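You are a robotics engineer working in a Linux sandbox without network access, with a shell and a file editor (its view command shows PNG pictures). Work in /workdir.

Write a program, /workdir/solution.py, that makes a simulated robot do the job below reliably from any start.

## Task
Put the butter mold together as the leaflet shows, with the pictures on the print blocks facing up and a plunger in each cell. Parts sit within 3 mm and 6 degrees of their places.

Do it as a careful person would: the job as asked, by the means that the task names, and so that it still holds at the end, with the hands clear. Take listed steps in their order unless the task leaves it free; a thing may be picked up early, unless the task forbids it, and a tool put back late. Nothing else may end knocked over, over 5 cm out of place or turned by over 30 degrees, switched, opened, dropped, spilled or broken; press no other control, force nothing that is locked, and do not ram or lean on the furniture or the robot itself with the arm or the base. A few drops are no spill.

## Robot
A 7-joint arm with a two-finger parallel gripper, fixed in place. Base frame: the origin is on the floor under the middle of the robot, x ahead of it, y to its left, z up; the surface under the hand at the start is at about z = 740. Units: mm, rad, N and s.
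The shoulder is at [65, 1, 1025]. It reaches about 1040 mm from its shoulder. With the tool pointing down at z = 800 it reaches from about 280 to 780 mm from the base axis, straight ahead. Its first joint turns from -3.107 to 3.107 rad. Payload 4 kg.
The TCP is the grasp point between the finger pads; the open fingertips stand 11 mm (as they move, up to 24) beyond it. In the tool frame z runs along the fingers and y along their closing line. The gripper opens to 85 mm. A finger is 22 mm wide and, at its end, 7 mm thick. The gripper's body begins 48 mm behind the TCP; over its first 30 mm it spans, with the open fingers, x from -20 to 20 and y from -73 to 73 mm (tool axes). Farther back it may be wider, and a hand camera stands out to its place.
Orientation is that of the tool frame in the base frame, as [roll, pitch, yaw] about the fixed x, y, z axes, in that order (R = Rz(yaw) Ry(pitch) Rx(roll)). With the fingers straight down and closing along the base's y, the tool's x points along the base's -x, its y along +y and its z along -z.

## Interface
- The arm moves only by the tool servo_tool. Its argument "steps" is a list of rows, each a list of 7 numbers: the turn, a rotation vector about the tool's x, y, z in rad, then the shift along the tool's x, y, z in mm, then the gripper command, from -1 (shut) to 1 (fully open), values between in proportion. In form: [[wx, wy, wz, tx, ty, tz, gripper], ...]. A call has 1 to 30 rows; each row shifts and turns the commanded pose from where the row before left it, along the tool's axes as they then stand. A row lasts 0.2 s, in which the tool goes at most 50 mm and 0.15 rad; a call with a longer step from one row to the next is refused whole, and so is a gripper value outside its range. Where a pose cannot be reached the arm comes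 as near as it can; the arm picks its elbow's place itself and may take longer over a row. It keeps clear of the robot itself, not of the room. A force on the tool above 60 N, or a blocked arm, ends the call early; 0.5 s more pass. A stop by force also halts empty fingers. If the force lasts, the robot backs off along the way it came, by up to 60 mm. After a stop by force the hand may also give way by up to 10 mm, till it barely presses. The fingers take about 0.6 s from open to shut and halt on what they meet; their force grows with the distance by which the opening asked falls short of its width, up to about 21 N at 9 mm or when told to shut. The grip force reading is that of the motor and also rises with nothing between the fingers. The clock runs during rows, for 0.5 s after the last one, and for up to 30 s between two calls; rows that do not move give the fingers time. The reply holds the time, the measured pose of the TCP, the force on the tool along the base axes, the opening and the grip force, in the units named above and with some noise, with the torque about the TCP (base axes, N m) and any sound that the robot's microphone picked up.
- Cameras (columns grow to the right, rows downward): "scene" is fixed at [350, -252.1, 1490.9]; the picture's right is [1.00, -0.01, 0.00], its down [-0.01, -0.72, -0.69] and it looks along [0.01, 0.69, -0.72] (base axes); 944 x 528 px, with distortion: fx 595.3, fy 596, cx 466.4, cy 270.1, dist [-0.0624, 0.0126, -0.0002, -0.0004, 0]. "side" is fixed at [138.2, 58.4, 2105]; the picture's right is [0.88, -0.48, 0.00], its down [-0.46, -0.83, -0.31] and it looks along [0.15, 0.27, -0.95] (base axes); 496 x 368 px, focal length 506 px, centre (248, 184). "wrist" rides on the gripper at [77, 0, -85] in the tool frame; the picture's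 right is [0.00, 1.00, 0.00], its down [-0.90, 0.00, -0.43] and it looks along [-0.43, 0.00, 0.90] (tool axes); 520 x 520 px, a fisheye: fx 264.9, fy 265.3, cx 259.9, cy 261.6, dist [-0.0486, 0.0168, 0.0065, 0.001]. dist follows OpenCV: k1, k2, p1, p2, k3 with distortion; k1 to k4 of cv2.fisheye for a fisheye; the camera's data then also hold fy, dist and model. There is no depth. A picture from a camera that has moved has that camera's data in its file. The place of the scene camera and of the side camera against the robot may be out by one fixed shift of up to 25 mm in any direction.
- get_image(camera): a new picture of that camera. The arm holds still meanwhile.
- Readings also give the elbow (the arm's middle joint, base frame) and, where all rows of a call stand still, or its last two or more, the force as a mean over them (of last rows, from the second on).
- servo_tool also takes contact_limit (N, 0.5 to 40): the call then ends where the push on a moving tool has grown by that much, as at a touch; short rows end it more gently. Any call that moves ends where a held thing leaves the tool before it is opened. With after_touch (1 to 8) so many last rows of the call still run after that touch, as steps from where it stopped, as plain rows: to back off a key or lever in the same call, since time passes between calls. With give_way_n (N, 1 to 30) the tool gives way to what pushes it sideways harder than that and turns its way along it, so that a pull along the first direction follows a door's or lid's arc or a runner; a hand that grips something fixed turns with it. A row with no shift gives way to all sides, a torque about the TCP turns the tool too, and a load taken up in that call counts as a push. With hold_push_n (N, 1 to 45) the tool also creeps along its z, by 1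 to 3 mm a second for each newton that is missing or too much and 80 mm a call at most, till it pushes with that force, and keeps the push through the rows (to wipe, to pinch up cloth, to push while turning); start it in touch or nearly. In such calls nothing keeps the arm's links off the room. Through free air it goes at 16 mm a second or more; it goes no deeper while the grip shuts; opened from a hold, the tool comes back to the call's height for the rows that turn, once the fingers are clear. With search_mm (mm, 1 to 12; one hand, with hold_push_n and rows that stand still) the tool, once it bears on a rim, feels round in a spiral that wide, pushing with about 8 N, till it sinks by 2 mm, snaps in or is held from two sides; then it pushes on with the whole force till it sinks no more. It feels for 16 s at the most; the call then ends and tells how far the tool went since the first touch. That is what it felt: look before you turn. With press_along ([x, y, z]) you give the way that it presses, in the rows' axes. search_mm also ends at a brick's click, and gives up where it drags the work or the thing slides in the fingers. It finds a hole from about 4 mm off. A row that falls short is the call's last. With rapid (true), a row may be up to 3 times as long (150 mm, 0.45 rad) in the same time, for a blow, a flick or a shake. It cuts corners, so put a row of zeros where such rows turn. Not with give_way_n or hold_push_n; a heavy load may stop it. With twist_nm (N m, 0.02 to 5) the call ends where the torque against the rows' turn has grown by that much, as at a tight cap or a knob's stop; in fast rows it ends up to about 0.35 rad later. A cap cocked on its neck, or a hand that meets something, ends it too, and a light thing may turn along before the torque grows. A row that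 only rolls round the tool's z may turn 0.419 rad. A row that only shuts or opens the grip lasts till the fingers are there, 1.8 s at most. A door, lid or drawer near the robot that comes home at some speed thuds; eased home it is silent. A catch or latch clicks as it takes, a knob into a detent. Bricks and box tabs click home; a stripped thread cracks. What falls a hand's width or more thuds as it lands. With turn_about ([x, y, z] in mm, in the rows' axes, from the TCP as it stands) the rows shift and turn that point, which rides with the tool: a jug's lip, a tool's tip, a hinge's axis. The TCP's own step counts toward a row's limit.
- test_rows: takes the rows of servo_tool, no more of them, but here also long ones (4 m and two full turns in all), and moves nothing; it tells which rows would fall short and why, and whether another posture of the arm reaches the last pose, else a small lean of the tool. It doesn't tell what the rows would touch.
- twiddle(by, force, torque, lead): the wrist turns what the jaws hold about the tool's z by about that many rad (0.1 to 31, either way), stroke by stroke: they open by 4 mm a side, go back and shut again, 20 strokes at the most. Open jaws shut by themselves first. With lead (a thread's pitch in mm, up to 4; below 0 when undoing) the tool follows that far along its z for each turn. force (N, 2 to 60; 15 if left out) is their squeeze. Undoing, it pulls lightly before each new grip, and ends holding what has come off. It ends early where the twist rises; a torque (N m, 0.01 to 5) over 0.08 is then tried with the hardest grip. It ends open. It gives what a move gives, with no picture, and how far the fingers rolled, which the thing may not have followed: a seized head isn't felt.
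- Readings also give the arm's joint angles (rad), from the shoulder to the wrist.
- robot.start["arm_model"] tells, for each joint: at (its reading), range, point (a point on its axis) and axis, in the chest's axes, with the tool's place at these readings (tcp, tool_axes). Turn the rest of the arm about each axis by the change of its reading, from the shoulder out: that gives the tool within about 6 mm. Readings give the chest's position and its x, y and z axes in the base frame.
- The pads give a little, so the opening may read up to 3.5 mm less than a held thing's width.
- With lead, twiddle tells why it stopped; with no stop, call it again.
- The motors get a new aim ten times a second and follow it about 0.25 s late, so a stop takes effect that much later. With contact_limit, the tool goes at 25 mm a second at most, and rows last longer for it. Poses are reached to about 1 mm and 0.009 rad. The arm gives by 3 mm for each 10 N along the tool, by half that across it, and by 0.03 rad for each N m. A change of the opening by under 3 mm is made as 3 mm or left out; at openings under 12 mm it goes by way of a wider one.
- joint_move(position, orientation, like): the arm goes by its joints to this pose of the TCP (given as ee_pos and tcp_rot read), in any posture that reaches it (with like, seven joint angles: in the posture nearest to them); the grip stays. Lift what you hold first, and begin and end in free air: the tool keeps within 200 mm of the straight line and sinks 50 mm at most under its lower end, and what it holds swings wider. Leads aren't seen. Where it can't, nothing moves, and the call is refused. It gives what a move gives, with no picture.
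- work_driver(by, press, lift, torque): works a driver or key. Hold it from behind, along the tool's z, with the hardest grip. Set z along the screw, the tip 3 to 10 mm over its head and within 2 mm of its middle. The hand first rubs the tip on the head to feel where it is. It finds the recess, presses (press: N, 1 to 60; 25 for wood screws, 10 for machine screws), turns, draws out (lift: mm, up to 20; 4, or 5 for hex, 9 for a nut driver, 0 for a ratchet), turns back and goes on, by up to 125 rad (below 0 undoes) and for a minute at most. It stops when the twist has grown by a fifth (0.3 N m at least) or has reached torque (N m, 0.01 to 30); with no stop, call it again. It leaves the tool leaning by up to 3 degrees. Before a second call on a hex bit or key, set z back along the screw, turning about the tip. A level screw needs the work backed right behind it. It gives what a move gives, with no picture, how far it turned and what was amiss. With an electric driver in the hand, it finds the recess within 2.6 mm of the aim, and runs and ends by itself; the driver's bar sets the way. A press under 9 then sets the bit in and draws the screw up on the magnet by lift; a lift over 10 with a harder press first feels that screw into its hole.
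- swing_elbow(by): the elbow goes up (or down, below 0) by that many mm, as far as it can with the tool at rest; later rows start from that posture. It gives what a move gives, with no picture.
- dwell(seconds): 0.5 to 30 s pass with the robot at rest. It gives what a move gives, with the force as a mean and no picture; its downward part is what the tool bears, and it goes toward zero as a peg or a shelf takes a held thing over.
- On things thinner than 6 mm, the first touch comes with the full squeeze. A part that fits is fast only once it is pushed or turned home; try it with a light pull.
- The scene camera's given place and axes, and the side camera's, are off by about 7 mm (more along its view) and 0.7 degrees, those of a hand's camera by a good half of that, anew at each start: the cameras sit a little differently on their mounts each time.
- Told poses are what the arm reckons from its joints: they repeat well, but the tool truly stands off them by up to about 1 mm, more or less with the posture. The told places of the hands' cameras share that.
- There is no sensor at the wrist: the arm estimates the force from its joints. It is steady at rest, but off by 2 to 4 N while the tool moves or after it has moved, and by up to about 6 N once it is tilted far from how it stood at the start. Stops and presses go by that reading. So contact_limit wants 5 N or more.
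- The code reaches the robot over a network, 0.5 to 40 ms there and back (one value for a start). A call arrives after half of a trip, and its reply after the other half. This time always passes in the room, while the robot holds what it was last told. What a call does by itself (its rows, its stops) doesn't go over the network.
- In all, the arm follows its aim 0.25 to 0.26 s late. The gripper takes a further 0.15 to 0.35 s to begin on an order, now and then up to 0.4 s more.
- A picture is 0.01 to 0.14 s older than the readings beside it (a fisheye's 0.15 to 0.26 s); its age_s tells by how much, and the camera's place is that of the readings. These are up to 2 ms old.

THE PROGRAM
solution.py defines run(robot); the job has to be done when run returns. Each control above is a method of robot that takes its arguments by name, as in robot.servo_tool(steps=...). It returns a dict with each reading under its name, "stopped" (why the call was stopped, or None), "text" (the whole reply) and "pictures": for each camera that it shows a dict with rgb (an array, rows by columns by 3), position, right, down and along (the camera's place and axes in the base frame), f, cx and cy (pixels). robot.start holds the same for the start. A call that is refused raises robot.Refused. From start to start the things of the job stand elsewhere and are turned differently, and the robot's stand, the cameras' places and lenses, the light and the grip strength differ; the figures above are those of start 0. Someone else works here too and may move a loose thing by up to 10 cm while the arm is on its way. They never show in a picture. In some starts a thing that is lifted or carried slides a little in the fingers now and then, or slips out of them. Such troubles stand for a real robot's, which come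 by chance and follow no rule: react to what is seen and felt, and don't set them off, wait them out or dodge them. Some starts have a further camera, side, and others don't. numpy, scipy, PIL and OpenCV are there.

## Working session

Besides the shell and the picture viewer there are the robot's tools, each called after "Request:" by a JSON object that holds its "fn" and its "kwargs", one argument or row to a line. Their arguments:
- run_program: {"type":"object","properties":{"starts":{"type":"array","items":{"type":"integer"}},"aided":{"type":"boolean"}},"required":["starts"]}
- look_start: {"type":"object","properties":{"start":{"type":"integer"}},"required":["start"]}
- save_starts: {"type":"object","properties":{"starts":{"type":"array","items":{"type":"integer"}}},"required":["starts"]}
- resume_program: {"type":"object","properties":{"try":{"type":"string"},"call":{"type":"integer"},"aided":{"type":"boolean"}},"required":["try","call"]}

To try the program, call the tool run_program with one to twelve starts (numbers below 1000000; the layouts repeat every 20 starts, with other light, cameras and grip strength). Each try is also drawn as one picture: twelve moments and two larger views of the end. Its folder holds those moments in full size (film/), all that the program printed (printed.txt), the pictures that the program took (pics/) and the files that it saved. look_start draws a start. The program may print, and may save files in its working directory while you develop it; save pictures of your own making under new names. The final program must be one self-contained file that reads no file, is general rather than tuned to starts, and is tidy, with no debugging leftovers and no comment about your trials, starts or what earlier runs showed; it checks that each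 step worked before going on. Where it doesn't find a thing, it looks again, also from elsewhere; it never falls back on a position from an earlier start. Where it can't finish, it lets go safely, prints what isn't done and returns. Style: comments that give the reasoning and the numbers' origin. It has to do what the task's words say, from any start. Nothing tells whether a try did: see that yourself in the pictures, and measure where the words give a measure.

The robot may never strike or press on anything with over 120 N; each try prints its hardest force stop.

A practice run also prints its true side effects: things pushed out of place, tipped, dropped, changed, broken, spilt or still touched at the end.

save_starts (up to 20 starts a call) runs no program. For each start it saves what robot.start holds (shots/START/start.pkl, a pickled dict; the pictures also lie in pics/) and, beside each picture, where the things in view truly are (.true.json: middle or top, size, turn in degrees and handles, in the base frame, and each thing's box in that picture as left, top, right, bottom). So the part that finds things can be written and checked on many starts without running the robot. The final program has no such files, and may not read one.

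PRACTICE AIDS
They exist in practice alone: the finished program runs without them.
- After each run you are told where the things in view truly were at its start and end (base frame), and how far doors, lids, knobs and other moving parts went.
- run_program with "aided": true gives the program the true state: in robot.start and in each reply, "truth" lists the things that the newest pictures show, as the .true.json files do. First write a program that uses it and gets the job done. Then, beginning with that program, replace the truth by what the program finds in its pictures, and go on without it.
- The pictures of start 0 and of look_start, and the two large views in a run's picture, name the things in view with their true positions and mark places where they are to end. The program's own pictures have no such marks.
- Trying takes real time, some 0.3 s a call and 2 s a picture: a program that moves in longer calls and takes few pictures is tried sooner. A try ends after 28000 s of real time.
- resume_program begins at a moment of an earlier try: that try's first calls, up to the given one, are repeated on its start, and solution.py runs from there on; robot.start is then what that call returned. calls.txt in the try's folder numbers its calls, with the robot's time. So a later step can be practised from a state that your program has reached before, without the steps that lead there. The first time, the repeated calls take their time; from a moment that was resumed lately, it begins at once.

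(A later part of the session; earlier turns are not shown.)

View /workdir/v/t.png

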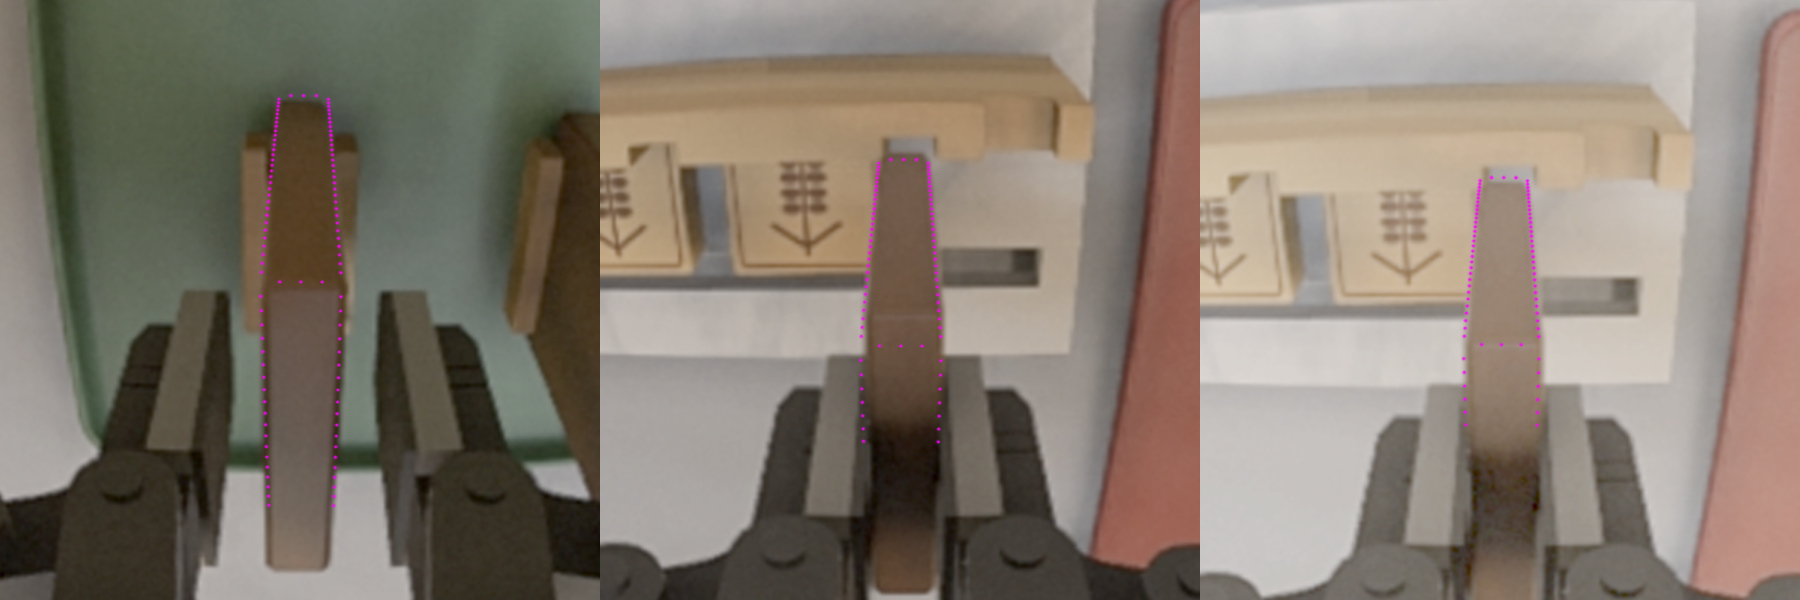

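```bash
cd /workdir && wc -l src/* dev/* && cat src/00_head.py src/10_geom.py src/20_vision.py
```

```text
    9 src/00_head.py
   83 src/10_geom.py
  279 src/20_vision.py
   77 src/22_search.py
   45 src/23_calib.py
   88 src/25_parts.py
  109 src/30_arm.py
  110 src/40_bench.py
  116 src/50_plan.py
  231 src/60_job.py
    2 dev/build.sh
   41 dev/cal.py
    6 dev/calls.py
   28 dev/collect.py
   29 dev/footer.py
   29 dev/g.py
   59 dev/lib.py
    6 dev/pics.py
    7 dev/plot.py
   46 dev/shape.py
 1400 total
import functools
import itertools

import cv2
import numpy as np
from scipy.optimize import least_squares
from scipy.spatial import cKDTree
from scipy.spatial.transform import Rotation
VERBOSE = False  #DBG


# ---------------------------------------------------------------- poses

def turn(rotvec):
    return cv2.Rodrigues(np.asarray(rotvec, float))[0]


def rotvec_of(R):
    return Rotation.from_matrix(R).as_rotvec()


def frame(p=(0, 0, 0), R=None):
    T = np.eye(4)
    T[:3, 3] = p
    if R is not None:
        T[:3, :3] = R
    return T


def flat(x, y, z, yaw=0.0):
    """The pose of a thing that stands level."""
    return frame((x, y, z), turn((0, 0, yaw)))


def apply(T, points):
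    return np.asarray(points, float) @ T[:3, :3].T + T[:3, 3]


def inverse(T):
    return frame(-T[:3, :3].T @ T[:3, 3], T[:3, :3].T)


def shifted(T, shift):
    """T moved along the axes of the frame that it is given in."""
    return frame(T[:3, 3] + shift, T[:3, :3])


def stepped(T, step):
    """T moved by step[:3] and turned by step[3:] in its own axes."""
    return T @ frame(step[:3], turn(step[3:]))


def parts_of(T):
    """T as a shift and a rotation vector."""
    return np.r_[T[:3, 3], rotvec_of(T[:3, :3])]


def yaw_of(T):
    return np.arctan2(T[1, 0], T[0, 0])


def tilt_of(T):
    return np.arccos(np.clip(T[2, 2], -1, 1))


def wrap(angle, period=2 * np.pi):
    return (angle + period / 2) % period - period / 2


def hand_pose(p, heading, lean=0.0):
    """Fingers down, the camera's side towards heading; lean swings the tips that way."""
    return frame(p, turn((0, 0, heading)) @ np.diag([1.0, -1, -1]) @ turn((0, lean, 0)))


def box(x0, x1, y0, y1, z0, z1):
    return [[min(x0, x1), min(y0, y1), z0], [max(x0, x1), max(y0, y1), z1]]


def box_distance(points, boxes):
    """Distance of each point from the nearest box, below zero inside it."""
    gap = np.maximum(boxes[:, 0] - points[:, None], points[:, None] - boxes[:, 1])
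    return (np.linalg.norm(np.maximum(gap, 0), axis=2) + np.minimum(gap.max(2), 0)).min(1)


def blocked(points, eye, boxes):
    """Which of the sight lines from the points to the eye pass through a box."""
    way = eye - points
    way[np.abs(way) < 1e-9] = 1e-9
    a = (boxes[:, 0] - points[:, None]) / way[:, None]
    b = (boxes[:, 1] - points[:, None]) / way[:, None]
    enter, leave = np.minimum(a, b).max(2), np.maximum(a, b).min(2)
    return ((leave > np.maximum(enter, 0)) & (enter < 1)).any(1)


# ---------------------------------------------------------------- shapes

class Shape:
    """A part as boxes and one upright round peg (radius, foot, top), with points on its edges.

    Its origin is the middle of its underside.
    """

    def __init__(self, name, boxes, peg=None, spacing=2.5):
        self.name, self.peg = name, peg
        self.boxes = np.array(boxes, float)
        self.solid = self.boxes
        if peg:
            r, foot, top = peg
            self.solid = np.concatenate([self.boxes, [box(-r, r, -r, r, foot, top)]])
        self.height = self.solid[:, 1, 2].max()
        self.half = self.solid[:, 1, :2].max(0)
        found = [self.edge_points(b, axis, a, c, spacing)
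                 for b in self.boxes for axis in range(3) for a in (0, 1) for c in (0, 1)]
        self.points, self.along, self.outward = (np.concatenate(x) for x in zip(*found))
        self.bounds = np.array([[self.solid[:, 0].min(0), self.solid[:, 1].max(0)]])
        self.skin = np.vstack([self.outline(np.array(eye))[0][::2] for eye in ((999, 0, 0), (0, 999, 0))]
                              if peg else [self.points[::2]])

    def edge_points(self, b, axis, side1, side2, spacing):
        """Points on one edge of a box, where it is an outer edge of the whole part too."""
        u, v = (axis + 1) % 3, (axis + 2) % 3
        length = b[1, axis] - b[0, axis]
        count = max(1, int((length - 2) / spacing))
        points = np.zeros((count, 3))
        points[:, axis] = b[0, axis] + 1 + (np.arange(count) + 0.5) * (length - 2) / count
        points[:, u], points[:, v] = b[side1, u], b[side2, v]
        du, dv = np.eye(3)[u] * (2 * side1 - 1), np.eye(3)[v] * (2 * side2 - 1)
        for probe in (du + dv, du - dv, dv - du):
            points = points[box_distance(points + 0.1 * probe, self.boxes) > 0]
        return points, np.tile(np.eye(3)[axis], (len(points), 1)), np.tile(du + dv, (len(points), 1))

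    def outline(self, eye):
        """Points, directions and outward sides of all edges, the peg's as seen from eye."""
        if not self.peg:
            return self.points, self.along, self.outward
        r, foot, top = self.peg
        towards = np.arctan2(eye[1], eye[0])
        aside = np.arccos(min(r / max(np.hypot(eye[0], eye[1]), 1e-6), 1))
        levels = np.arange(foot + 2, top - 2, 2.5)
        rim = towards + np.linspace(aside + 0.2, 2 * np.pi - aside - 0.2, 9)
        angles = np.concatenate([np.repeat([towards - aside, towards + aside], len(levels)), rim])
        radial = np.stack([np.cos(angles), np.sin(angles), 0 * angles], 1)
        on_rim = (np.arange(len(angles)) >= 2 * len(levels))[:, None]
        points = r * radial + np.outer(np.concatenate([levels, levels, np.full(len(rim), top)]), (0, 0, 1))
        along = np.where(on_rim, np.cross((0, 0, 1), radial), (0, 0, 1))
        return (np.vstack([self.points, points]), np.vstack([self.along, along]),
                np.vstack([self.outward, radial + on_rim * (0, 0, 1)]))

    def cover(self):
        """Boxes that hide what lies behind them; the peg as a cross that stays inside its outline."""
        if not self.peg:
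            return self.boxes
        r, foot, top = self.peg
        return np.concatenate([self.boxes, [box(-a * r, a * r, -b * r, b * r, foot, top - 0.5)
                                            for a, b in ((0.92, 0.38), (0.7, 0.7), (0.38, 0.92))]])


class Thing:
    """A shape at a pose."""

    def __init__(self, shape, T):
        self.shape, self.T = shape, T

    def gap(self, other, far=25.0):
        """The distance between the two things, up to far; below zero where they overlap."""
        least = far
        for a, b in ((self, other), (other, self)):
            relative = inverse(b.T) @ a.T
            low, high = a.shape.bounds[0]
            middle, half = apply(relative, (low + high) / 2), np.abs(relative[:3, :3]) @ (high - low) / 2
            if box_distance(middle[None], b.shape.bounds + [-half, half])[0] > far:
                return far
            points = apply(relative, a.shape.skin)
            points = points[box_distance(points, b.shape.bounds) < far]
            if len(points):
                least = min(least, box_distance(points, b.shape.solid).min())
        return least


def fingertip(width):
    """How far the tips stand beyond the TCP: they swing on 57 mm links, from 11 mm open to 24 shut."""
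    return 11 + 0.955 * (np.sqrt(57.15 ** 2 - (width / 2 - 4.9) ** 2) - 43.0)


def hand_boxes(width):
    """The hand at this opening in the tool frame, as measured in pictures. The first four are the fingers."""
    tip, w = fingertip(width), width / 2
    boxes = [box(-11, 11, s * w, s * (w + 7), tip - 40, tip) for s in (-1, 1)]
    boxes += [box(-9, 9, s * (w + 7), s * (w + 13), tip - 40, tip - 4) for s in (-1, 1)]
    boxes += [box(-20, 20, s * w, s * (w + 15), tip - 55, tip - 39) for s in (-1, 1)]
    boxes += [box(-14, 14, s * w, s * (w + 31), tip - 62, tip - 41) for s in (-1, 1)]
    knuckles = max(w + 31, 66)
    return np.array(boxes + [
        box(-20, 20, -w - 10, w + 10, -100, tip - 55), box(-20, 20, -20, 20, -100, -48),
        box(-14, 14, -knuckles, knuckles, -110, -55), box(-55, 42, -42, 42, -310, -78),
        box(42, 103, -17, 17, -125, -76), box(30, 78, -48, 48, -170, -130)], float)


@functools.lru_cache(None)
def hand_shape(width):
    return Shape("hand", hand_boxes(width))


# ---------------------------------------------------------------- pictures

class View:
    """One picture with its camera's pose; for the wrist camera also the hand's pose and opening."""

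    def __init__(self, picture, camera, tool=None, width=None):
        self.rgb, self.camera, self.tool, self.width = picture["rgb"], camera, tool, width
        self.focal = np.array([picture["f"], picture.get("fy", picture["f"])])
        self.centre = np.array([picture["cx"], picture["cy"]])
        self.dist = picture.get("dist", np.zeros(5))
        self.fisheye = picture.get("model") == "fisheye"
        self.smooth = cv2.GaussianBlur(self.rgb.astype(np.float32), (0, 0), 0.7)

    @property
    def eye(self):
        return self.camera[:3, 3]

    def project(self, points):
        c = (points - self.eye) @ self.camera[:3, :3]
        r, k = np.hypot(c[..., 0], c[..., 1]) + 1e-9, self.dist
        angle = np.arctan2(r, c[..., 2])
        if self.fisheye:
            a2 = np.minimum(angle, 1.3) ** 2
            radius = angle * (1 + a2 * (k[0] + a2 * (k[1] + a2 * (k[2] + a2 * k[3]))))
        else:
            t = np.tan(np.minimum(angle, 1.2))
            radius = t * (1 + k[0] * t ** 2 + k[1] * t ** 4)
        return self.centre + self.focal * c[..., :2] * (radius / r)[..., None]

    def inside(self, pixels, margin=6):
        size = np.array(self.rgb.shape[1::-1])
        ok = ((pixels > margin) & (pixels < size - 1 - margin)).all(-1)
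        if self.fisheye:
            # The fisheye's image circle has a radius of some 280 px.
            ok &= np.linalg.norm(pixels - self.centre, axis=-1) < 278 - margin
        return ok

    def sample(self, pixels, image=None):
        pixels = pixels.astype(np.float32)
        image = self.smooth if image is None else image
        return cv2.remap(image, pixels[..., 0], pixels[..., 1], cv2.INTER_LINEAR, borderMode=cv2.BORDER_REPLICATE)

    def shows(self, points, others=(), slack=1.0):
        """Which points are in the picture and hidden neither by the hand nor by the other things."""
        ok = self.inside(self.project(points))
        covers = [(thing.T, thing.shape.cover()) for thing in others]
        if self.tool is not None:
            covers.append((self.tool, hand_boxes(self.width)[:-2]))
        for T, boxes in covers:
            back = inverse(T)
            ok[ok] = ~blocked(apply(back, points[ok]), apply(back, self.eye), boxes + [[-slack], [slack]])
        return ok


class Edges:
    """The edges of a shape that one view shows, and the picture's contrast across each."""

    STEP = 0.5

    def __init__(self, shape, T, view, others, reach):
        eye = apply(inverse(T), view.eye)
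        points, along, outward = shape.outline(eye)
        seen = ~blocked(points + 0.05 * outward, eye, shape.cover())
        seen[seen] = view.shows(apply(T, points[seen]), others)
        points, along = points[seen], along[seen]
        pixels = view.project(apply(T, points))
        tangent = view.project(apply(T, points + along)) - pixels
        scale = np.linalg.norm(tangent, axis=1)
        keep = scale > 0.2
        self.view, self.points, self.pixels = view, points[keep], pixels[keep]
        tangent = tangent[keep] / scale[keep, None]
        self.normal = tangent[:, ::-1] * (-1, 1)
        self.offsets = np.arange(-reach, reach + 0.01, self.STEP)
        self.contrast = np.zeros((len(self.points), len(self.offsets)), np.float32)
        self.crowded = np.zeros(len(self.points), bool)
        if not len(self.points):
            return
        across = np.arange(-reach - self.STEP, reach + self.STEP + 0.01, self.STEP)
        lines = self.pixels[:, None] + across[None, :, None] * self.normal[:, None]
        colours = sum(view.sample(lines + side * tangent[:, None]) for side in (-1.2, 0, 1.2)) / 3
        self.contrast = np.linalg.norm(colours[:, 2:] - colours[:, :-2], axis=2) / np.sqrt(3)
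        # Two edges under 3.5 px apart blur into each other, so neither shows its true place.
        i, j = cKDTree(self.pixels).query_pairs(4.5, output_type="ndarray").T
        offside = np.linalg.norm(np.cross(self.points[j] - self.points[i], along[keep][i]), axis=1)
        close = ((np.abs(((self.pixels[j] - self.pixels[i]) * self.normal[i]).sum(1)) < 3.5) & (offside > 1.5)
                 & (np.abs((tangent[i] * tangent[j]).sum(1)) > 0.9))
        self.crowded[i[close]] = self.crowded[j[close]] = True

    def moves(self, T, camera_step=None):
        """How far each edge moves across itself in the picture if the part stands at T."""
        points = apply(T, self.points)
        if camera_step is not None:
            camera = self.view.camera
            points = apply(camera @ inverse(stepped(camera, camera_step)), points)
        return ((self.view.project(points) - self.pixels) * self.normal).sum(1)

    def slopes(self, T, pivot=np.eye(4)):
        return np.stack([self.moves(stepped(T @ pivot, step) @ inverse(pivot)) for step in np.eye(6) * 1e-3], 1) / 1e-3

    def peaks(self, spread):
        """The offset of the likeliest picture edge for each model edge, and its contrast."""
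        c = self.contrast
        summit = (c[:, 1:-1] >= c[:, :-2]) & (c[:, 1:-1] > c[:, 2:])
        score = summit * np.sqrt(c[:, 1:-1]) * np.exp(-0.5 * (self.offsets[1:-1] / spread) ** 2)
        best, rows = score.argmax(1) + 1, np.arange(len(c))
        left, middle, right = c[rows, best - 1], c[rows, best], c[rows, best + 1]
        fine = 0.5 * (left - right) / np.minimum(left - 2 * middle + right, -1e-6)
        return self.offsets[best] + self.STEP * np.clip(fine, -1, 1), middle * (score.max(1, initial=0) > 0)

    def weights(self, spread):
        offset, contrast = self.peaks(spread)
        weight = contrast ** 2 / (contrast ** 2 + 16) / (1 + (offset / (0.4 * spread)) ** 2) ** 2
        return offset, weight * np.where(self.crowded, 0.1, 1)


def snap(shape, T, views, others, shift, swing):
    """The level pose near T, within shift and swing, whose edges meet the most contrast."""
    reach = min(40, int(shift * 1.5 * max(v.focal[0] / np.linalg.norm(v.eye - T[:3, 3]) for v in views)) + 6)
    shifts = np.linspace(-shift, shift, 2 * min(int(shift / 0.7) + 1, 9) + 1)
    swings = np.linspace(-swing, swing, 2 * min(int(swing * shape.half.max() / 1.0) + 1, 7) + 1)
    trials = np.array(list(itertools.product(shifts, shifts, swings)))
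    scores = np.zeros(len(trials))
    for view in views:
        edges = Edges(shape, T, view, others, reach)
        some = np.arange(0, len(edges.points), len(edges.points) // 250 + 1)
        if len(some):
            contrast = np.sqrt(cv2.GaussianBlur(edges.contrast[some], (7, 1), 1.5))
            index = (trials @ edges.slopes(T)[some][:, [0, 1, 5]].T + reach) / Edges.STEP
            index = np.clip(np.rint(index).astype(int), 0, contrast.shape[1] - 1)
            scores += (contrast - contrast.mean(1, keepdims=True))[np.arange(len(some)), index].sum(1)
    x, y, yaw = trials[scores.argmax()]
    return stepped(T, (x, y, 0, 0, 0, yaw))


def fit(shape, T, views, others, doubt, prior=None, pivot=np.eye(4), spreads=(2.5, 1.5, 1.0, 0.8)):
    """Lays the shape's edges onto those in the views.

    doubt says how far the pose may be from the prior, along and about the axes of pivot, a frame
    that rides with the shape. Returns the pose and the agreement there.
    """
    prior = T if prior is None else prior
    stiffness = np.diag(1 / np.asarray(doubt, float) ** 2)
    for spread in spreads:
        away = inverse(prior @ pivot) @ T @ pivot
        H, g = stiffness.copy(), -stiffness @ parts_of(away)
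        for view in views:
            edges = Edges(shape, T, view, others, int(2.5 * spread) + 1)
            if len(edges.points):
                offset, weight = edges.weights(spread)
                J = edges.slopes(T, pivot)
                # Neighbouring points err alike, so each counts as good to a whole pixel only.
                H += J.T @ (J * weight[:, None])
                g += J.T @ (offset * weight)
        T = stepped(T @ pivot, np.linalg.solve(H, g)) @ inverse(pivot)
    return T, agreement(shape, T, views, others)


def agreement(shape, T, views, others):
    """The share of the shape's visible edges that lie on an edge in the picture."""
    hits = total = 0
    for view in views:
        edges = Edges(shape, T, view, others, 3)
        if len(edges.points):
            offset, contrast = edges.peaks(1.5)
            clear = ~edges.crowded
            hits += ((np.abs(offset) < 1.0) & (contrast > 2.5))[clear].sum()
            total += clear.sum()
    return hits / max(total, 25)
```

```bash
cd /workdir && cat src/22_search.py src/23_calib.py src/25_parts.py src/30_arm.py
```

```text
# ---------------------------------------------------------------- searching

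# A colour is told by three logarithms, taken against the table's colour so that exposure and
# colour cast drop out: green, red over green, green over blue. These are the ranges of each stuff.
STUFFS = {
    "marble": ((0.12, 2.0), (-0.06, 0.06), (-0.06, 0.08)),
    "paper": ((-0.08, 0.3), (0.035, 0.10), (0.08, 0.20)),
    "light wood": ((-0.65, 0.4), (0.10, 0.33), (0.30, 0.70)),
    "dark wood": ((-1.80, -0.6), (0.19, 0.41), (0.14, 0.48)),
    "red tray": ((-1.80, -0.5), (0.50, 1.20), (-0.10, 0.30)),
    "green tray": ((-1.60, -0.3), (-0.60, -0.12), (0.10, 0.50)),
}


def likeness(colours, stuff, table_colour):
    """From 1 for colours inside the stuff's ranges to 0 for those well outside."""
    r, g, b = np.moveaxis(np.log(np.maximum(colours, 4) / table_colour), -1, 0)
    like = 1
    for value, (low, high), fade in zip((g, r - g, g - b), STUFFS[stuff], (0.15, 0.05, 0.07)):
        like = like * np.clip(1 + np.minimum(value - low, high - value) / fade, 0, 1)
    return like


def edge_field(image, faint):
    """Edges as complex numbers: twice their direction, and a size that levels off at 1 above faint."""
    slope = cv2.Sobel(image, cv2.CV_32F, 1, 0) / 8 + 1j * cv2.Sobel(image, cv2.CV_32F, 0, 1) / 8
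    field = (np.atleast_3d(slope) ** 2).mean(2)
    return field / (np.abs(field) + faint ** 2)


class Map:
    """The views laid out flat at one height and averaged. Only what lies at that height stays sharp."""

    def __init__(self, views, centre, half, step, stuff, table_colour):
        self.step = step
        count = 4 * int(half / step / 2)
        line = (np.arange(count) - count // 2) * step
        self.points = np.dstack([*np.meshgrid(line, line), np.zeros((count, count))]) + centre
        self.edges, self.like, self.weight = 0, 0, 0
        for view in views:
            coarse = self.points[2::4, 2::4].reshape(-1, 3)
            # Near and steep sights count most: they are sharper, and less is hidden in them.
            way = view.eye - coarse
            weight = view.shows(coarse) * (300 * way[:, 2] / (way ** 2).sum(1)) ** 3
            weight = cv2.erode(weight.reshape(count // 4, -1).astype(np.float32), np.ones((3, 3)))
            weight = cv2.resize(weight, (count, count))
            colours = view.sample(view.project(self.points))
            self.edges = self.edges + weight * edge_field(colours, 1.5 * step)
            self.like = self.like + weight * likeness(colours, stuff, table_colour)
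            self.weight = self.weight + weight
        self.edges, self.like = self.edges / (self.weight + 0.01), self.like / (self.weight + 0.01)

    def matches(self, shape, level, yaws, most):
        """The poses at which the shape's cut at this level best fits the map's edges and colour."""
        count = int((np.hypot(*shape.half) + 10) / self.step)
        line = np.arange(-count, count + 1) * self.step
        grid = np.dstack([*np.meshgrid(line, line), np.full((len(line), len(line)), level - 0.5)]).reshape(-1, 3)
        cut = shape.boxes[(shape.boxes[:, 0, 2] < level - 0.5) & (shape.boxes[:, 1, 2] > level - 0.5)]
        cut = cut + [[-0.01, -0.01, -99], [0.01, 0.01, 99]]
        best, best_yaw = np.full(self.like.shape, -1.0), np.zeros(self.like.shape)
        for yaw in yaws:
            gap = box_distance(grid @ turn((0, 0, yaw)), cut).reshape(len(line), -1).astype(np.float32)
            inside = cv2.GaussianBlur((gap < 0.1).astype(np.float32), (0, 0), 0.8)
            ring = ((gap > 2) & (gap < 9)).astype(np.float32)
            colour = cv2.filter2D(self.like.astype(np.float32), -1, inside / inside.sum() - 0.6 * ring / ring.sum())
            back = np.exp(-2j * yaw)
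            outline = (edge_field(inside, 0.2) * back).real.astype(np.float32)
            edges = cv2.filter2D((self.edges * back).real.astype(np.float32), -1, outline / np.abs(outline).sum())
            score = np.sqrt(np.maximum(colour, 0) * np.maximum(edges, 0))
            best_yaw[score > best] = yaw
            best = np.maximum(best, score)
        rows, columns = np.nonzero((best == cv2.dilate(best, np.ones((9, 9)))) & (best > 0.15))
        order = np.argsort(-best[rows, columns])[:most]
        return [(best[i, j], flat(*(self.points[i, j] - (0, 0, level)), best_yaw[i, j]))
                for i, j in zip(rows[order], columns[order])]


# ---------------------------------------------------------------- the wrist camera's mount

# The mount as the task gives it; the true one is off by some 4 mm and 0.007 rad at each start.
MOUNT = frame((76.7, 0, -84.5), turn((-0.349, -0.3485, 1.5425)))
MOUNT_DOUBT = np.array([4, 4, 4, 0.007, 0.007, 0.007])


def calibrate(shape, T, views):
    """The camera's mount and the pose of a level thing, from views of it with the hand at various turns."""
    corners = np.array(list(itertools.product(*shape.boxes[0].T)))

    def poses(x):
        for view in views:
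            view.camera = view.tool @ stepped(MOUNT, x[4:])
        return stepped(T, (*x[:3], 0, 0, x[3]))

    def misses(x, seen):
        points = apply(poses(x), corners)
        return np.concatenate([trust * (view.project(points) - pixels).ravel() for view, pixels, trust in seen]
                              + [x[4:] / MOUNT_DOUBT])

    # Each view is first fitted by itself, so that no edge is taken for its neighbour.
    x = np.zeros(10)
    for shift in (14, 8, 4):
        seen = []
        for view in views:
            own = snap(shape, poses(x), [view], (), shift, shift / 350)
            own, agreed = fit(shape, own, [view], (), (6, 6, 8, 0.015, 0.015, 0.02), spreads=(4, 3, 2, 1.5, 1))
            seen.append((view, view.project(apply(own, corners)), agreed ** 6))
        x = least_squares(misses, x, loss="soft_l1", x_scale=np.r_[4, 4, 4, 0.01, MOUNT_DOUBT], args=(seen,)).x
    for spread in (2.5, 1.5, 1.0, 0.8):
        H = np.diag(np.r_[np.full(4, 1e-6), MOUNT_DOUBT ** -2.0])
        g, pose = -H @ x, poses(x)
        for view in views:
            edges = Edges(shape, pose, view, (), int(2.5 * spread) + 1)
            if len(edges.points):
                offset, weight = edges.weights(spread)
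                J = np.column_stack([edges.slopes(pose)[:, [0, 1, 2, 5]]]
                                    + [edges.moves(pose, step) / 1e-3 for step in np.eye(6) * 1e-3])
                H += J.T @ (J * weight[:, None])
                g += J.T @ (offset * weight)
        x = x + np.linalg.solve(H, g)
    return stepped(MOUNT, x[4:]), poses(x)


# ---------------------------------------------------------------- the parts
# Sizes were measured by laying the edges onto close pictures; rounded edges make the loose
# parts look up to half a millimetre slimmer than they are.

BOTH = (-1, 1)
PITCH = 54.0
GROOVES = PITCH * np.arange(-2, 3)
CELLS = PITCH * (np.arange(4) - 1.5)

BASE = Shape("base", [box(-158, 158, -58, 58, 0, 16), box(-146.5, 146.5, -21.4, 21.4, 16, 19.2)]
             + [box(-158, 158, s * 34.55, s * 58, 16, 24) for s in BOTH]
             + [box(s * 146.5, s * 158, -34.55, 34.55, 16, 24) for s in BOTH]
             + [box(s * 102.9, s * 146.5, -21.4, 21.4, 19.2, 24) for s in BOTH]
             + [box(x - 4.95, x + 4.95, -21.4, 21.4, 19.2, 24) for x in GROOVES[1:-1]], spacing=4)
BOARD = Shape("board", [box(-123.1, 123.1, -5.9, 1, 0, 62)]
              + [box(x - 21.55, x + 21.55, 1, 5.9, 0, 62) for x in CELLS]
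              + [box(s * 113.45, s * 123.1, 1, 5.9, 0, 62) for s in BOTH]
              + [box(s * 123.1, s * 138.3, -5.9, 5.9, 0, 56) for s in BOTH]
              + [box(s * 138.3, s * 145.6, -5.9, 5.9, 0, 62) for s in BOTH], spacing=3)
DIVIDER = Shape("divider", [box(-4.6, 4.6, -26, 26, 0, 65.8)], spacing=2)
BLOCK = Shape("block", [box(-21, 21, -21, 21, 0, 19.8)])
CLAMP = Shape("clamp", [box(-6.8, 6.8, -43.2, 43.2, 22.5, 34)]
              + [box(-6.8, 6.8, s * 34.65, s * 43.2, 0, 22.5) for s in BOTH], peg=(6.8, 34, 52.8), spacing=2)
PLUNGER = Shape("plunger", [box(-20.7, 20.7, -20.7, 20.7, 0, 13.5)], peg=(7.9, 13.5, 70.6))

# The leaflet is a stiff sheet that leans back by 0.52 rad; its lower edge is what the search looks for.
SHEET = Shape("leaflet", [box(-212, 212, 0, 1, 0, 308)], spacing=8)
SHEET_FOOT = Shape("leaflet", [box(-212, 212, 0, 30, 0, 1)], spacing=50)
SHEET_ROOM = Shape("leaflet", [box(-218, 218, -6, 10, -4, 318)], spacing=4)
SHEET_LEAN = 0.52
TABLE = Shape("table", [box(-2000, 2000, -2000, 2000, -50, 0)], spacing=1000)
TRAY_FLOOR = 4.0


def tray_shape(length, width):
    x, y = length / 2 + 1, width / 2 + 1
    return Shape("tray", [box(-x, x, -y, y, 0, TRAY_FLOOR)] + [box(-x, x, s * y, s * (y - 8), 0, 12) for s in BOTH]
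                 + [box(s * x, s * (x - 8), -y, y, 0, 12) for s in BOTH], spacing=4)


class Kind:
    """How a kind of part is found, held and put in.

    stuff, level: the colour and height of the face that is searched for; period: the turn after
    which the part looks the same; width: what the fingers close on; tips: the fingertips' height
    over the part's underside; headings: the turns of the hand against the part that give a hold;
    seats: the part's places on the base; entry: how far above its seat it can first touch the mold.
    """

    def __init__(self, shape, stuff, level, period, width, tips, headings, seats, entry):
        self.shape, self.name, self.stuff, self.level, self.period = shape, shape.name, stuff, level, period
        self.width, self.tips, self.seats, self.entry = width, tips, seats, entry
        self.grips = [Grip(self, heading, lean) for heading in headings for lean in LEANS]


class Grip:
    """One way to hold a part. tool is the hand's pose and pads the level frame between the pads, in the part's frame."""

    def __init__(self, kind, heading, lean):
        self.heading, self.lean = heading, lean
        # The pads' point of contact lies halfway up the held stretch. A lean dips one corner of the 22 mm wide fingers.
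        depth = (kind.shape.height - kind.tips) / 2
        self.pads = flat(0, 0, kind.tips + depth * np.cos(lean) + 11 * abs(np.sin(lean)), heading)
        self.tool = hand_pose(self.pads[:3, 3], heading, lean) @ frame((0, 0, depth - fingertip(kind.width)))


LEANS = (0, 0.15, 0.3, 0.45, 0.6, -0.15, -0.3)
QUARTERS = np.pi / 2 * np.arange(4)
ALL_ROUND = np.pi / 8 * np.arange(16)

# The leaflet's steps 2 to 6, in its order. The fingertips end 3 mm over the base (blocks), over the
# dividers (plungers) and just over the clamp's bar.
BLOCKS = Kind(BLOCK, "light wood", 19.8, np.pi / 2, 42, 7.5, QUARTERS, [flat(x, 0, 19.2) for x in CELLS], 5)
BOARDS = Kind(BOARD, "light wood", 62, 2 * np.pi, 12, 34, QUARTERS[::2], [flat(0, -28, 16), flat(0, 28, 16, np.pi)], 23)
DIVIDERS = Kind(DIVIDER, "dark wood", 65.8, np.pi, 10, 42, QUARTERS[1::2], [flat(x, 0, 24) for x in GROOVES], 54)
CLAMPS = Kind(CLAMP, "dark wood", 34, np.pi, 14, 35.5, ALL_ROUND, [flat(s * 130.7, 0, 50) for s in BOTH], 28)
PLUNGERS = Kind(PLUNGER, "light wood", 13.5, np.pi / 2, 16, 53.5, ALL_ROUND, [flat(x, 0, 39.2) for x in CELLS], 51)
STEPS = (BLOCKS, BOARDS, DIVIDERS, CLAMPS, PLUNGERS)


class Part(Thing):
    """A loose part, or with seat (an index into its kind's seats) one that is in the mold."""

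    def __init__(self, kind, T):
        super().__init__(kind.shape, T)
        self.kind, self.seat = kind, None


# ---------------------------------------------------------------- the arm

class Arm:
    """Moves the tool to poses in the base frame and keeps the newest readings."""

    def __init__(self, robot):
        self.robot = robot
        self.read(robot.start)
        self.aim = self.pose
        self.grip = 1.0
        model = robot.start["arm_model"]
        points = np.array(model["point"]) + robot.start["chest position"]
        self.shoulder = np.array([points[0, 0], points[0, 1], points[1, 2]])
        self.upper = np.linalg.norm(points[3] - points[1])
        self.fore = np.linalg.norm(points[5] - points[3])
        self.hand = np.linalg.norm(np.array(model["tcp"]) - model["point"][5])

    def read(self, reply):
        self.reply = reply
        self.pose = frame(reply["ee_pos"], Rotation.from_euler("xyz", reply["tcp_rot"]).as_matrix())
        self.width = reply["gripper_width"]

    def bearing(self, p):
        return np.arctan2(p[1] - self.shoulder[1], p[0] - self.shoulder[0])

    def joints(self, T):
        """The joint angles for T with the elbow straight up, or None beyond the reach."""
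        wrist = T[:3, 3] - self.hand * T[:3, 2]
        way = wrist - self.shoulder
        far = np.linalg.norm(way)
        bend = (far ** 2 - self.upper ** 2 - self.fore ** 2) / (2 * self.upper * self.fore)
        if abs(bend) > 1:
            return None
        q1, q4 = self.bearing(wrist), np.arccos(bend)
        q2 = np.arccos(way[2] / far) - np.arctan2(self.fore * np.sin(q4), self.upper + self.fore * bend)
        M = (turn((0, 0, q1)) @ turn((0, q2 + q4, 0))).T @ T[:3, :3]
        q5, q6 = np.arctan2(M[1, 2], M[0, 2]), np.arccos(np.clip(M[2, 2], -1, 1))
        q7 = wrap(np.pi - np.arctan2(M[2, 1], -M[2, 0]))
        return np.array([q1, q2, 0, q4, -q5, q6, q7])

    def reaches(self, T, easy=False):
        """Within reach, and clear of the stretched elbow, the straight wrist and the wrist's stop.

        easy allows a little more, for poses that the arm only passes.
        """
        q, more = self.joints(T), 0.08 * easy
        return (q is not None and 0.45 - more < q[3] < 2.4 and 0.2 - more < q[5] < 1.95
                and abs(q[4]) < 1.3 + more and abs(q[6]) < 2.85 + more)

    def wrist(self, T):
        """The hand's heading against the arm's bearing."""
        return wrap(np.arctan2(T[0, 1], -T[1, 1]) - self.bearing(T[:3, 3]))

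    def path(self, start, goal, speed=1.0):
        """Poses a row apart along a straight line, eased at both ends.

        The wrist turns the way round that does not cross its stop, which lies where the
        camera points at the robot.
        """
        swing = self.wrist(goal) - self.wrist(start) + wrap(self.bearing(goal[:3, 3]) - self.bearing(start[:3, 3]))
        lean = rotvec_of((turn((0, 0, swing)) @ start[:3, :3]).T @ goal[:3, :3])
        shift = goal[:3, 3] - start[:3, 3]
        # The easing peaks at 1.5 times the mean step; a row takes 50 mm and 0.15 rad at most.
        rows = max(np.linalg.norm(shift) / 32, (abs(swing) + np.linalg.norm(lean)) / 0.095)
        s = np.linspace(0, 1, int(rows / speed) + 2)[1:]
        return [frame(start[:3, 3] + u * shift, turn((0, 0, u * swing)) @ start[:3, :3] @ turn(u * lean))
                for u in s * s * (3 - 2 * s)]

    def follow(self, poses, **options):
        """Runs through the poses, one a row. Returns why it stopped early, or None."""
        for first in range(0, len(poses), 30):
            rows = []
            for T in poses[first:first + 30]:
                step = inverse(self.aim) @ T
                rows.append([float(v) for v in (*rotvec_of(step[:3, :3]), *step[:3, 3], self.grip)])
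                self.aim = T
            self.read(self.robot.servo_tool(steps=rows, **options))
            if self.reply["stopped"] or np.linalg.norm(self.pose[:3, 3] - self.aim[:3, 3]) > 4:
                self.aim = self.pose
                return self.reply["stopped"] or "fell short"
        return None

    def move(self, *goals, speed=1.0):
        """Goes through the goals and rests for two rows, so that a picture shows the end pose."""
        poses = [self.aim]
        for goal in goals:
            poses += self.path(poses[-1], goal, speed)
        return self.follow(poses[1:] + poses[-1:] * 2)

    def press(self, goal, limit):
        """Goes slowly straight to goal, or until the push has grown by limit. Returns why it stopped, or None."""
        rows = int(np.linalg.norm(goal[:3, 3] - self.aim[:3, 3]) / 3) + 1
        step = parts_of(inverse(self.aim) @ goal)
        poses = [stepped(self.aim, step * u) for u in np.linspace(0, 1, rows + 1)[1:]]
        return self.follow(poses + poses[-1:], contact_limit=limit)

    def set_opening(self, width):
        self.grip = float(np.clip(width / 42.5 - 1, -1, 1))
        self.follow([self.aim])

    def unfold(self, T):
        """Goes to T by the joints, into the posture with the elbow up."""
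        self.read(self.robot.joint_move(
            position=[float(v) for v in T[:3, 3]],
            orientation=[float(v) for v in Rotation.from_matrix(T[:3, :3]).as_euler("xyz")],
            like=[float(v) for v in self.joints(T)]))
        self.aim = self.pose
```

```bash
cd /workdir && cat src/40_bench.py src/50_plan.py
```

```text
# ---------------------------------------------------------------- what stands on the table

class Unfinished(Exception):
    """The job can't go on."""


class Bench:
    """What is known of the things on the table, and how they are found in views."""

    def __init__(self, table):
        self.table, self.colour = table, None
        self.base = self.leaflet = None
        self.trays, self.parts = [], []

    def screens(self, but=()):
        """The things that can hide others from the camera."""
        return [thing for thing in [self.leaflet, self.base] + self.parts if thing and thing not in but]

    def obstacles(self, but=()):
        things = [Thing(TABLE, frame((0, 0, self.table))), self.base] + self.trays + self.parts
        if self.leaflet:
            things.append(Thing(SHEET_ROOM, self.leaflet.T))
        return [thing for thing in things if thing and thing not in but]

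    def loose(self, kind):
        return [part for part in self.parts if part.kind is kind and part.seat is None]

    def seated(self, kind):
        return {part.seat: part for part in self.parts if part.kind is kind and part.seat is not None}

    def lay_out(self, views, centre, height, half, step, stuff):
        return Map(views, np.array([centre[0], centre[1], self.table + height]), half, step, stuff, self.colour)

    def learn_colour(self, views, centre):
        """The table's colour is the middle one of the greys in the work area."""
        line = np.linspace(-200, 200, 21)
        points = np.array([(centre[0] + x, centre[1] + y, self.table) for x in line for y in line])
        colours = np.concatenate([view.sample(view.project(points)[None])[0][view.shows(points)] for view in views])
        spread = np.ptp(np.log(colours + 4), axis=1)
        self.colour = np.median(colours[spread <= max(0.25, np.quantile(spread, 0.4))], axis=0)

    def spot_base(self, views, centre):
        """The base's rough pose, or None. Its slots score over 0.6 and nothing else scores 0.5."""
        found = self.lay_out(views, centre, 24, 450, 3, "marble").matches(BASE, 24, np.arange(0, np.pi, 0.05), 1)
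        return found[0][1] if found and found[0][0] > 0.5 else None

    def find_leaflet(self, views, centre, bearing):
        yaws = bearing - np.pi / 2 + np.arange(-1, 1, 0.035)
        fits = [fit(SHEET, T @ frame((0, 0, 3), turn((-SHEET_LEAN, 0, 0))), views, [self.base],
                    (8, 5, 1, 0.01, 0.003, 0.03), spreads=(6, 4, 3, 2, 1.5, 1))
                for _, T in self.lay_out(views, centre, 0, 500, 3, "paper").matches(SHEET_FOOT, 1, yaws, 3)]
        T, agreed = max(fits, key=lambda f: f[1], default=(None, 0))
        if agreed > 0.6:
            self.leaflet = Thing(SHEET, T)
        return agreed > 0.6

    def find_trays(self, views, centre):
        """Each tray is the rectangle round the largest patch of its colour."""
        self.trays = []
        for stuff in ("green tray", "red tray"):
            laid = self.lay_out(views, centre, 8, 750, 4, stuff)
            mask = cv2.morphologyEx((laid.like > 0.4).astype(np.uint8), cv2.MORPH_OPEN, np.ones((2, 2)))
            count, labels, sizes, _ = cv2.connectedComponentsWithStats(cv2.dilate(mask, np.ones((9, 9))))
            if count > 1:
                patch = (labels == 1 + sizes[1:, cv2.CC_STAT_AREA].argmax()) & (mask > 0)
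                middle, size, degrees = cv2.minAreaRect(laid.points[patch][:, :2].astype(np.float32))
                if min(size) > 100:
                    self.trays.append(Thing(tray_shape(*size), flat(*middle, self.table, np.radians(degrees))))
        return len(self.trays) == 2

    def missing(self, kind):
        return len(kind.seats) - sum(part.kind is kind for part in self.parts)

    def find_parts(self, views, centre, half):
        """Adds the missing parts that these views show."""
        # A plunger's foot passes for a block, but no block for a plunger: so plungers go first.
        for kind in (BOARDS, PLUNGERS, BLOCKS, DIVIDERS, CLAMPS):
            if not self.missing(kind):
                continue
            laid = self.lay_out(views, centre, kind.level + TRAY_FLOOR - 1, half, 2, kind.stuff)
            yaws = np.arange(0, min(kind.period, np.pi), min(0.11, 5 / kind.shape.half.max()))
            for score, T in laid.matches(kind.shape, kind.level, yaws, 14):
                if self.missing(kind) and score > 0.3:
                    self.try_part(kind, T, views)

    def try_part(self, kind, T, views):
        """Keeps a match as a part if it is not in another thing's place and all its edges are there."""
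        others = self.screens()
        if any(Thing(kind.shape, T).gap(other) < -3 for other in others):
            return
        fits = []
        for flip in np.arange(0, kind.period, np.pi):
            rough = snap(kind.shape, stepped(T, (0, 0, 0, 0, 0, flip)), views, others, 3, 3 / kind.shape.half.max())
            fits.append(fit(kind.shape, rough, views, others, (3, 3, 3, 0.03, 0.03, 0.05)))
        T, agreed = max(fits, key=lambda f: f[1])
        print("   try", kind.name, T[:3, 3], round(agreed, 2)) if VERBOSE else 0  #DBG
        if agreed > 0.68 and -2.5 < T[2, 3] - self.table < TRAY_FLOOR + 3.5:
            self.parts.append(Part(kind, T))

    def seat_pose(self, kind, index):
        """Where the part belongs. Each has under a millimetre of play, so it goes by the parts that guide it."""
        seat, boards = kind.seats[index], self.seated(BOARDS)
        if kind in (BLOCKS, BOARDS) or len(boards) < 2:
            return self.base.T @ seat
        back = inverse(self.base.T)
        right, left = (apply(back @ boards[i].T, (s * seat[0, 3], 0, 0)) for i, s in enumerate((1, -1)))
        across = left - right
        return self.base.T @ flat(*((left + right) / 2)[:2], seat[2, 3], np.arctan2(-across[0], across[1]))


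# ---------------------------------------------------------------- planning

UP = np.array([0, 0, 1.0])


def clearance(tool, opening, obstacles, load=None):
    """How near the hand, and the load (a thing posed in the tool's frame), come to the obstacles."""
    bodies = [Thing(hand_shape(int(round(opening))), tool)] + ([Thing(load.shape, tool @ load.T)] if load else [])
    return min(body.gap(obstacle) for body in bodies for obstacle in obstacles)


def strain(arm, tool):
    """How awkward the arm's posture is, or None where it can't take it."""
    if not arm.reaches(tool):
        return None
    q = arm.joints(tool)
    return max(0.7 - q[3], 0) + 2 * max(0.45 - q[5], 0) + max(abs(q[6]) - 2.4, 0) + max(abs(q[4]) - 0.8, 0)


def approach_cost(arm, tool, rise, opening, obstacles):
    """The cost of coming straight down to this pose from rise above it, or None where that is not safe."""
    poses = [shifted(tool, h * UP) for h in np.linspace(0, rise, 4)]
    strains = [strain(arm, T) for T in (poses[0], shifted(poses[-1], 15 * UP))]
    if None in strains:
        return None
    room = 25.0
    for T in poses:
        room = min(room, clearance(T, opening, obstacles))
        if room < 1.2:
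            return None
    return max(strains) + 0.15 * max(2.5 - room, 0)


def pick_rise(kind):
    """From this far above its hold the hand sees the part, with the fingertips well over it."""
    return kind.shape.height - kind.tips + 28


def plan_transfer(arm, bench, parts, goals):
    """The best (part, grip, goal) by which one of the parts can be taken to one of the goals, or None.

    A goal is (name, pose). The hand holds the part in the same way at both ends.
    """
    kind = parts[0].kind
    choices = []
    for grip in kind.grips:
        picks = [(part, part.T @ grip.tool) for part in parts]
        picks = [(part, T) for part, T in picks if arm.reaches(T)]
        puts = [(goal, goal[1] @ grip.tool) for goal in goals] if picks else []
        puts = [(goal, T) for goal, T in puts if arm.reaches(T)]
        for (part, start), (goal, end) in itertools.product(picks, puts):
            cost = abs(grip.lean) + 0.2 * (grip.lean < 0) + 0.03 * abs(arm.wrist(end) - arm.wrist(start))
            choices.append((cost, part, grip, goal))
    pick_costs, put_costs, best, least = {}, {}, None, np.inf
    for cost, part, grip, goal in sorted(choices, key=lambda choice: choice[0]):
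        if cost >= least:
            break
        if (part, grip) not in pick_costs:
            pick_costs[part, grip] = approach_cost(arm, part.T @ grip.tool, pick_rise(kind),
                                                   kind.width + PICK_ROOM, bench.obstacles(but=[part]))
        if pick_costs[part, grip] is None:
            continue
        if (id(goal), grip) not in put_costs:
            put_costs[id(goal), grip] = approach_cost(arm, goal[1] @ grip.tool, kind.entry + HOVER,
                                                      kind.width + RELEASE_ROOM, bench.obstacles(but=[part]))
        if put_costs[id(goal), grip] is None:
            continue
        cost += pick_costs[part, grip] + put_costs[id(goal), grip]
        if cost < least:
            best, least = (part, grip, goal), cost
    return best


# The fingers open this much wider than the part to take it and to let it go.
PICK_ROOM, RELEASE_ROOM = 12, 7
# A part waits this far over its entry while the hand looks.
HOVER = 10


def plan_route(arm, start, goal, opening, obstacles, load=None):
    """Waypoints from start to goal, as low as is safe, or None.

    The hand rises, crosses and comes down. Where the leaflet or the reach is in the way of that,
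    it first draws back towards the robot.
    """
    def drawn_back(T, by):
        bearing = arm.bearing(T[:3, 3])
        return shifted(T, -by * np.array([np.cos(bearing), np.sin(bearing), 0]))

    def safe(a, b, margin):
        poses = arm.path(a, b, speed=0.5)
        poses = poses[len(poses) // 2:] + poses[:len(poses) // 2]
        return (all(arm.reaches(T, easy=True) for T in poses)
                and all(clearance(T, opening, obstacles, load) >= margin for T in poses))

    rooms = [min(clearance(T, opening, obstacles, load) - 1, 9) for T in (start, goal)]
    if safe(start, goal, 15):
        return [goal]
    lowest = max(start[2, 3], goal[2, 3])
    tries = itertools.product((0, 15, 30, 50, 75, 110, 160, 230), *[(0, 50, 110, 190)] * 2)
    checked = {}
    for lift, *backs in sorted(tries, key=lambda t: t[0] + 0.4 * (t[1] + t[2])):
        legs = []
        for end, (T, back) in enumerate(zip((start, goal), backs)):
            top = shifted(T, (lowest + lift - T[2, 3]) * UP)
            if (end, lift, back) not in checked:
                far = drawn_back(top, back)
                ways = [[top, far], [far]] if back else [[top]]
                ways = [way for way in ways if all(safe(a, b, rooms[end]) for a, b in zip([T] + way, way))]
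                checked[end, lift, back] = ways[0] if ways else None
            legs.append(checked[end, lift, back])
        if legs[0] and legs[1] and safe(legs[0][-1], legs[1][-1], 9):
            return legs[0] + legs[1][::-1] + [goal]
    return None
```

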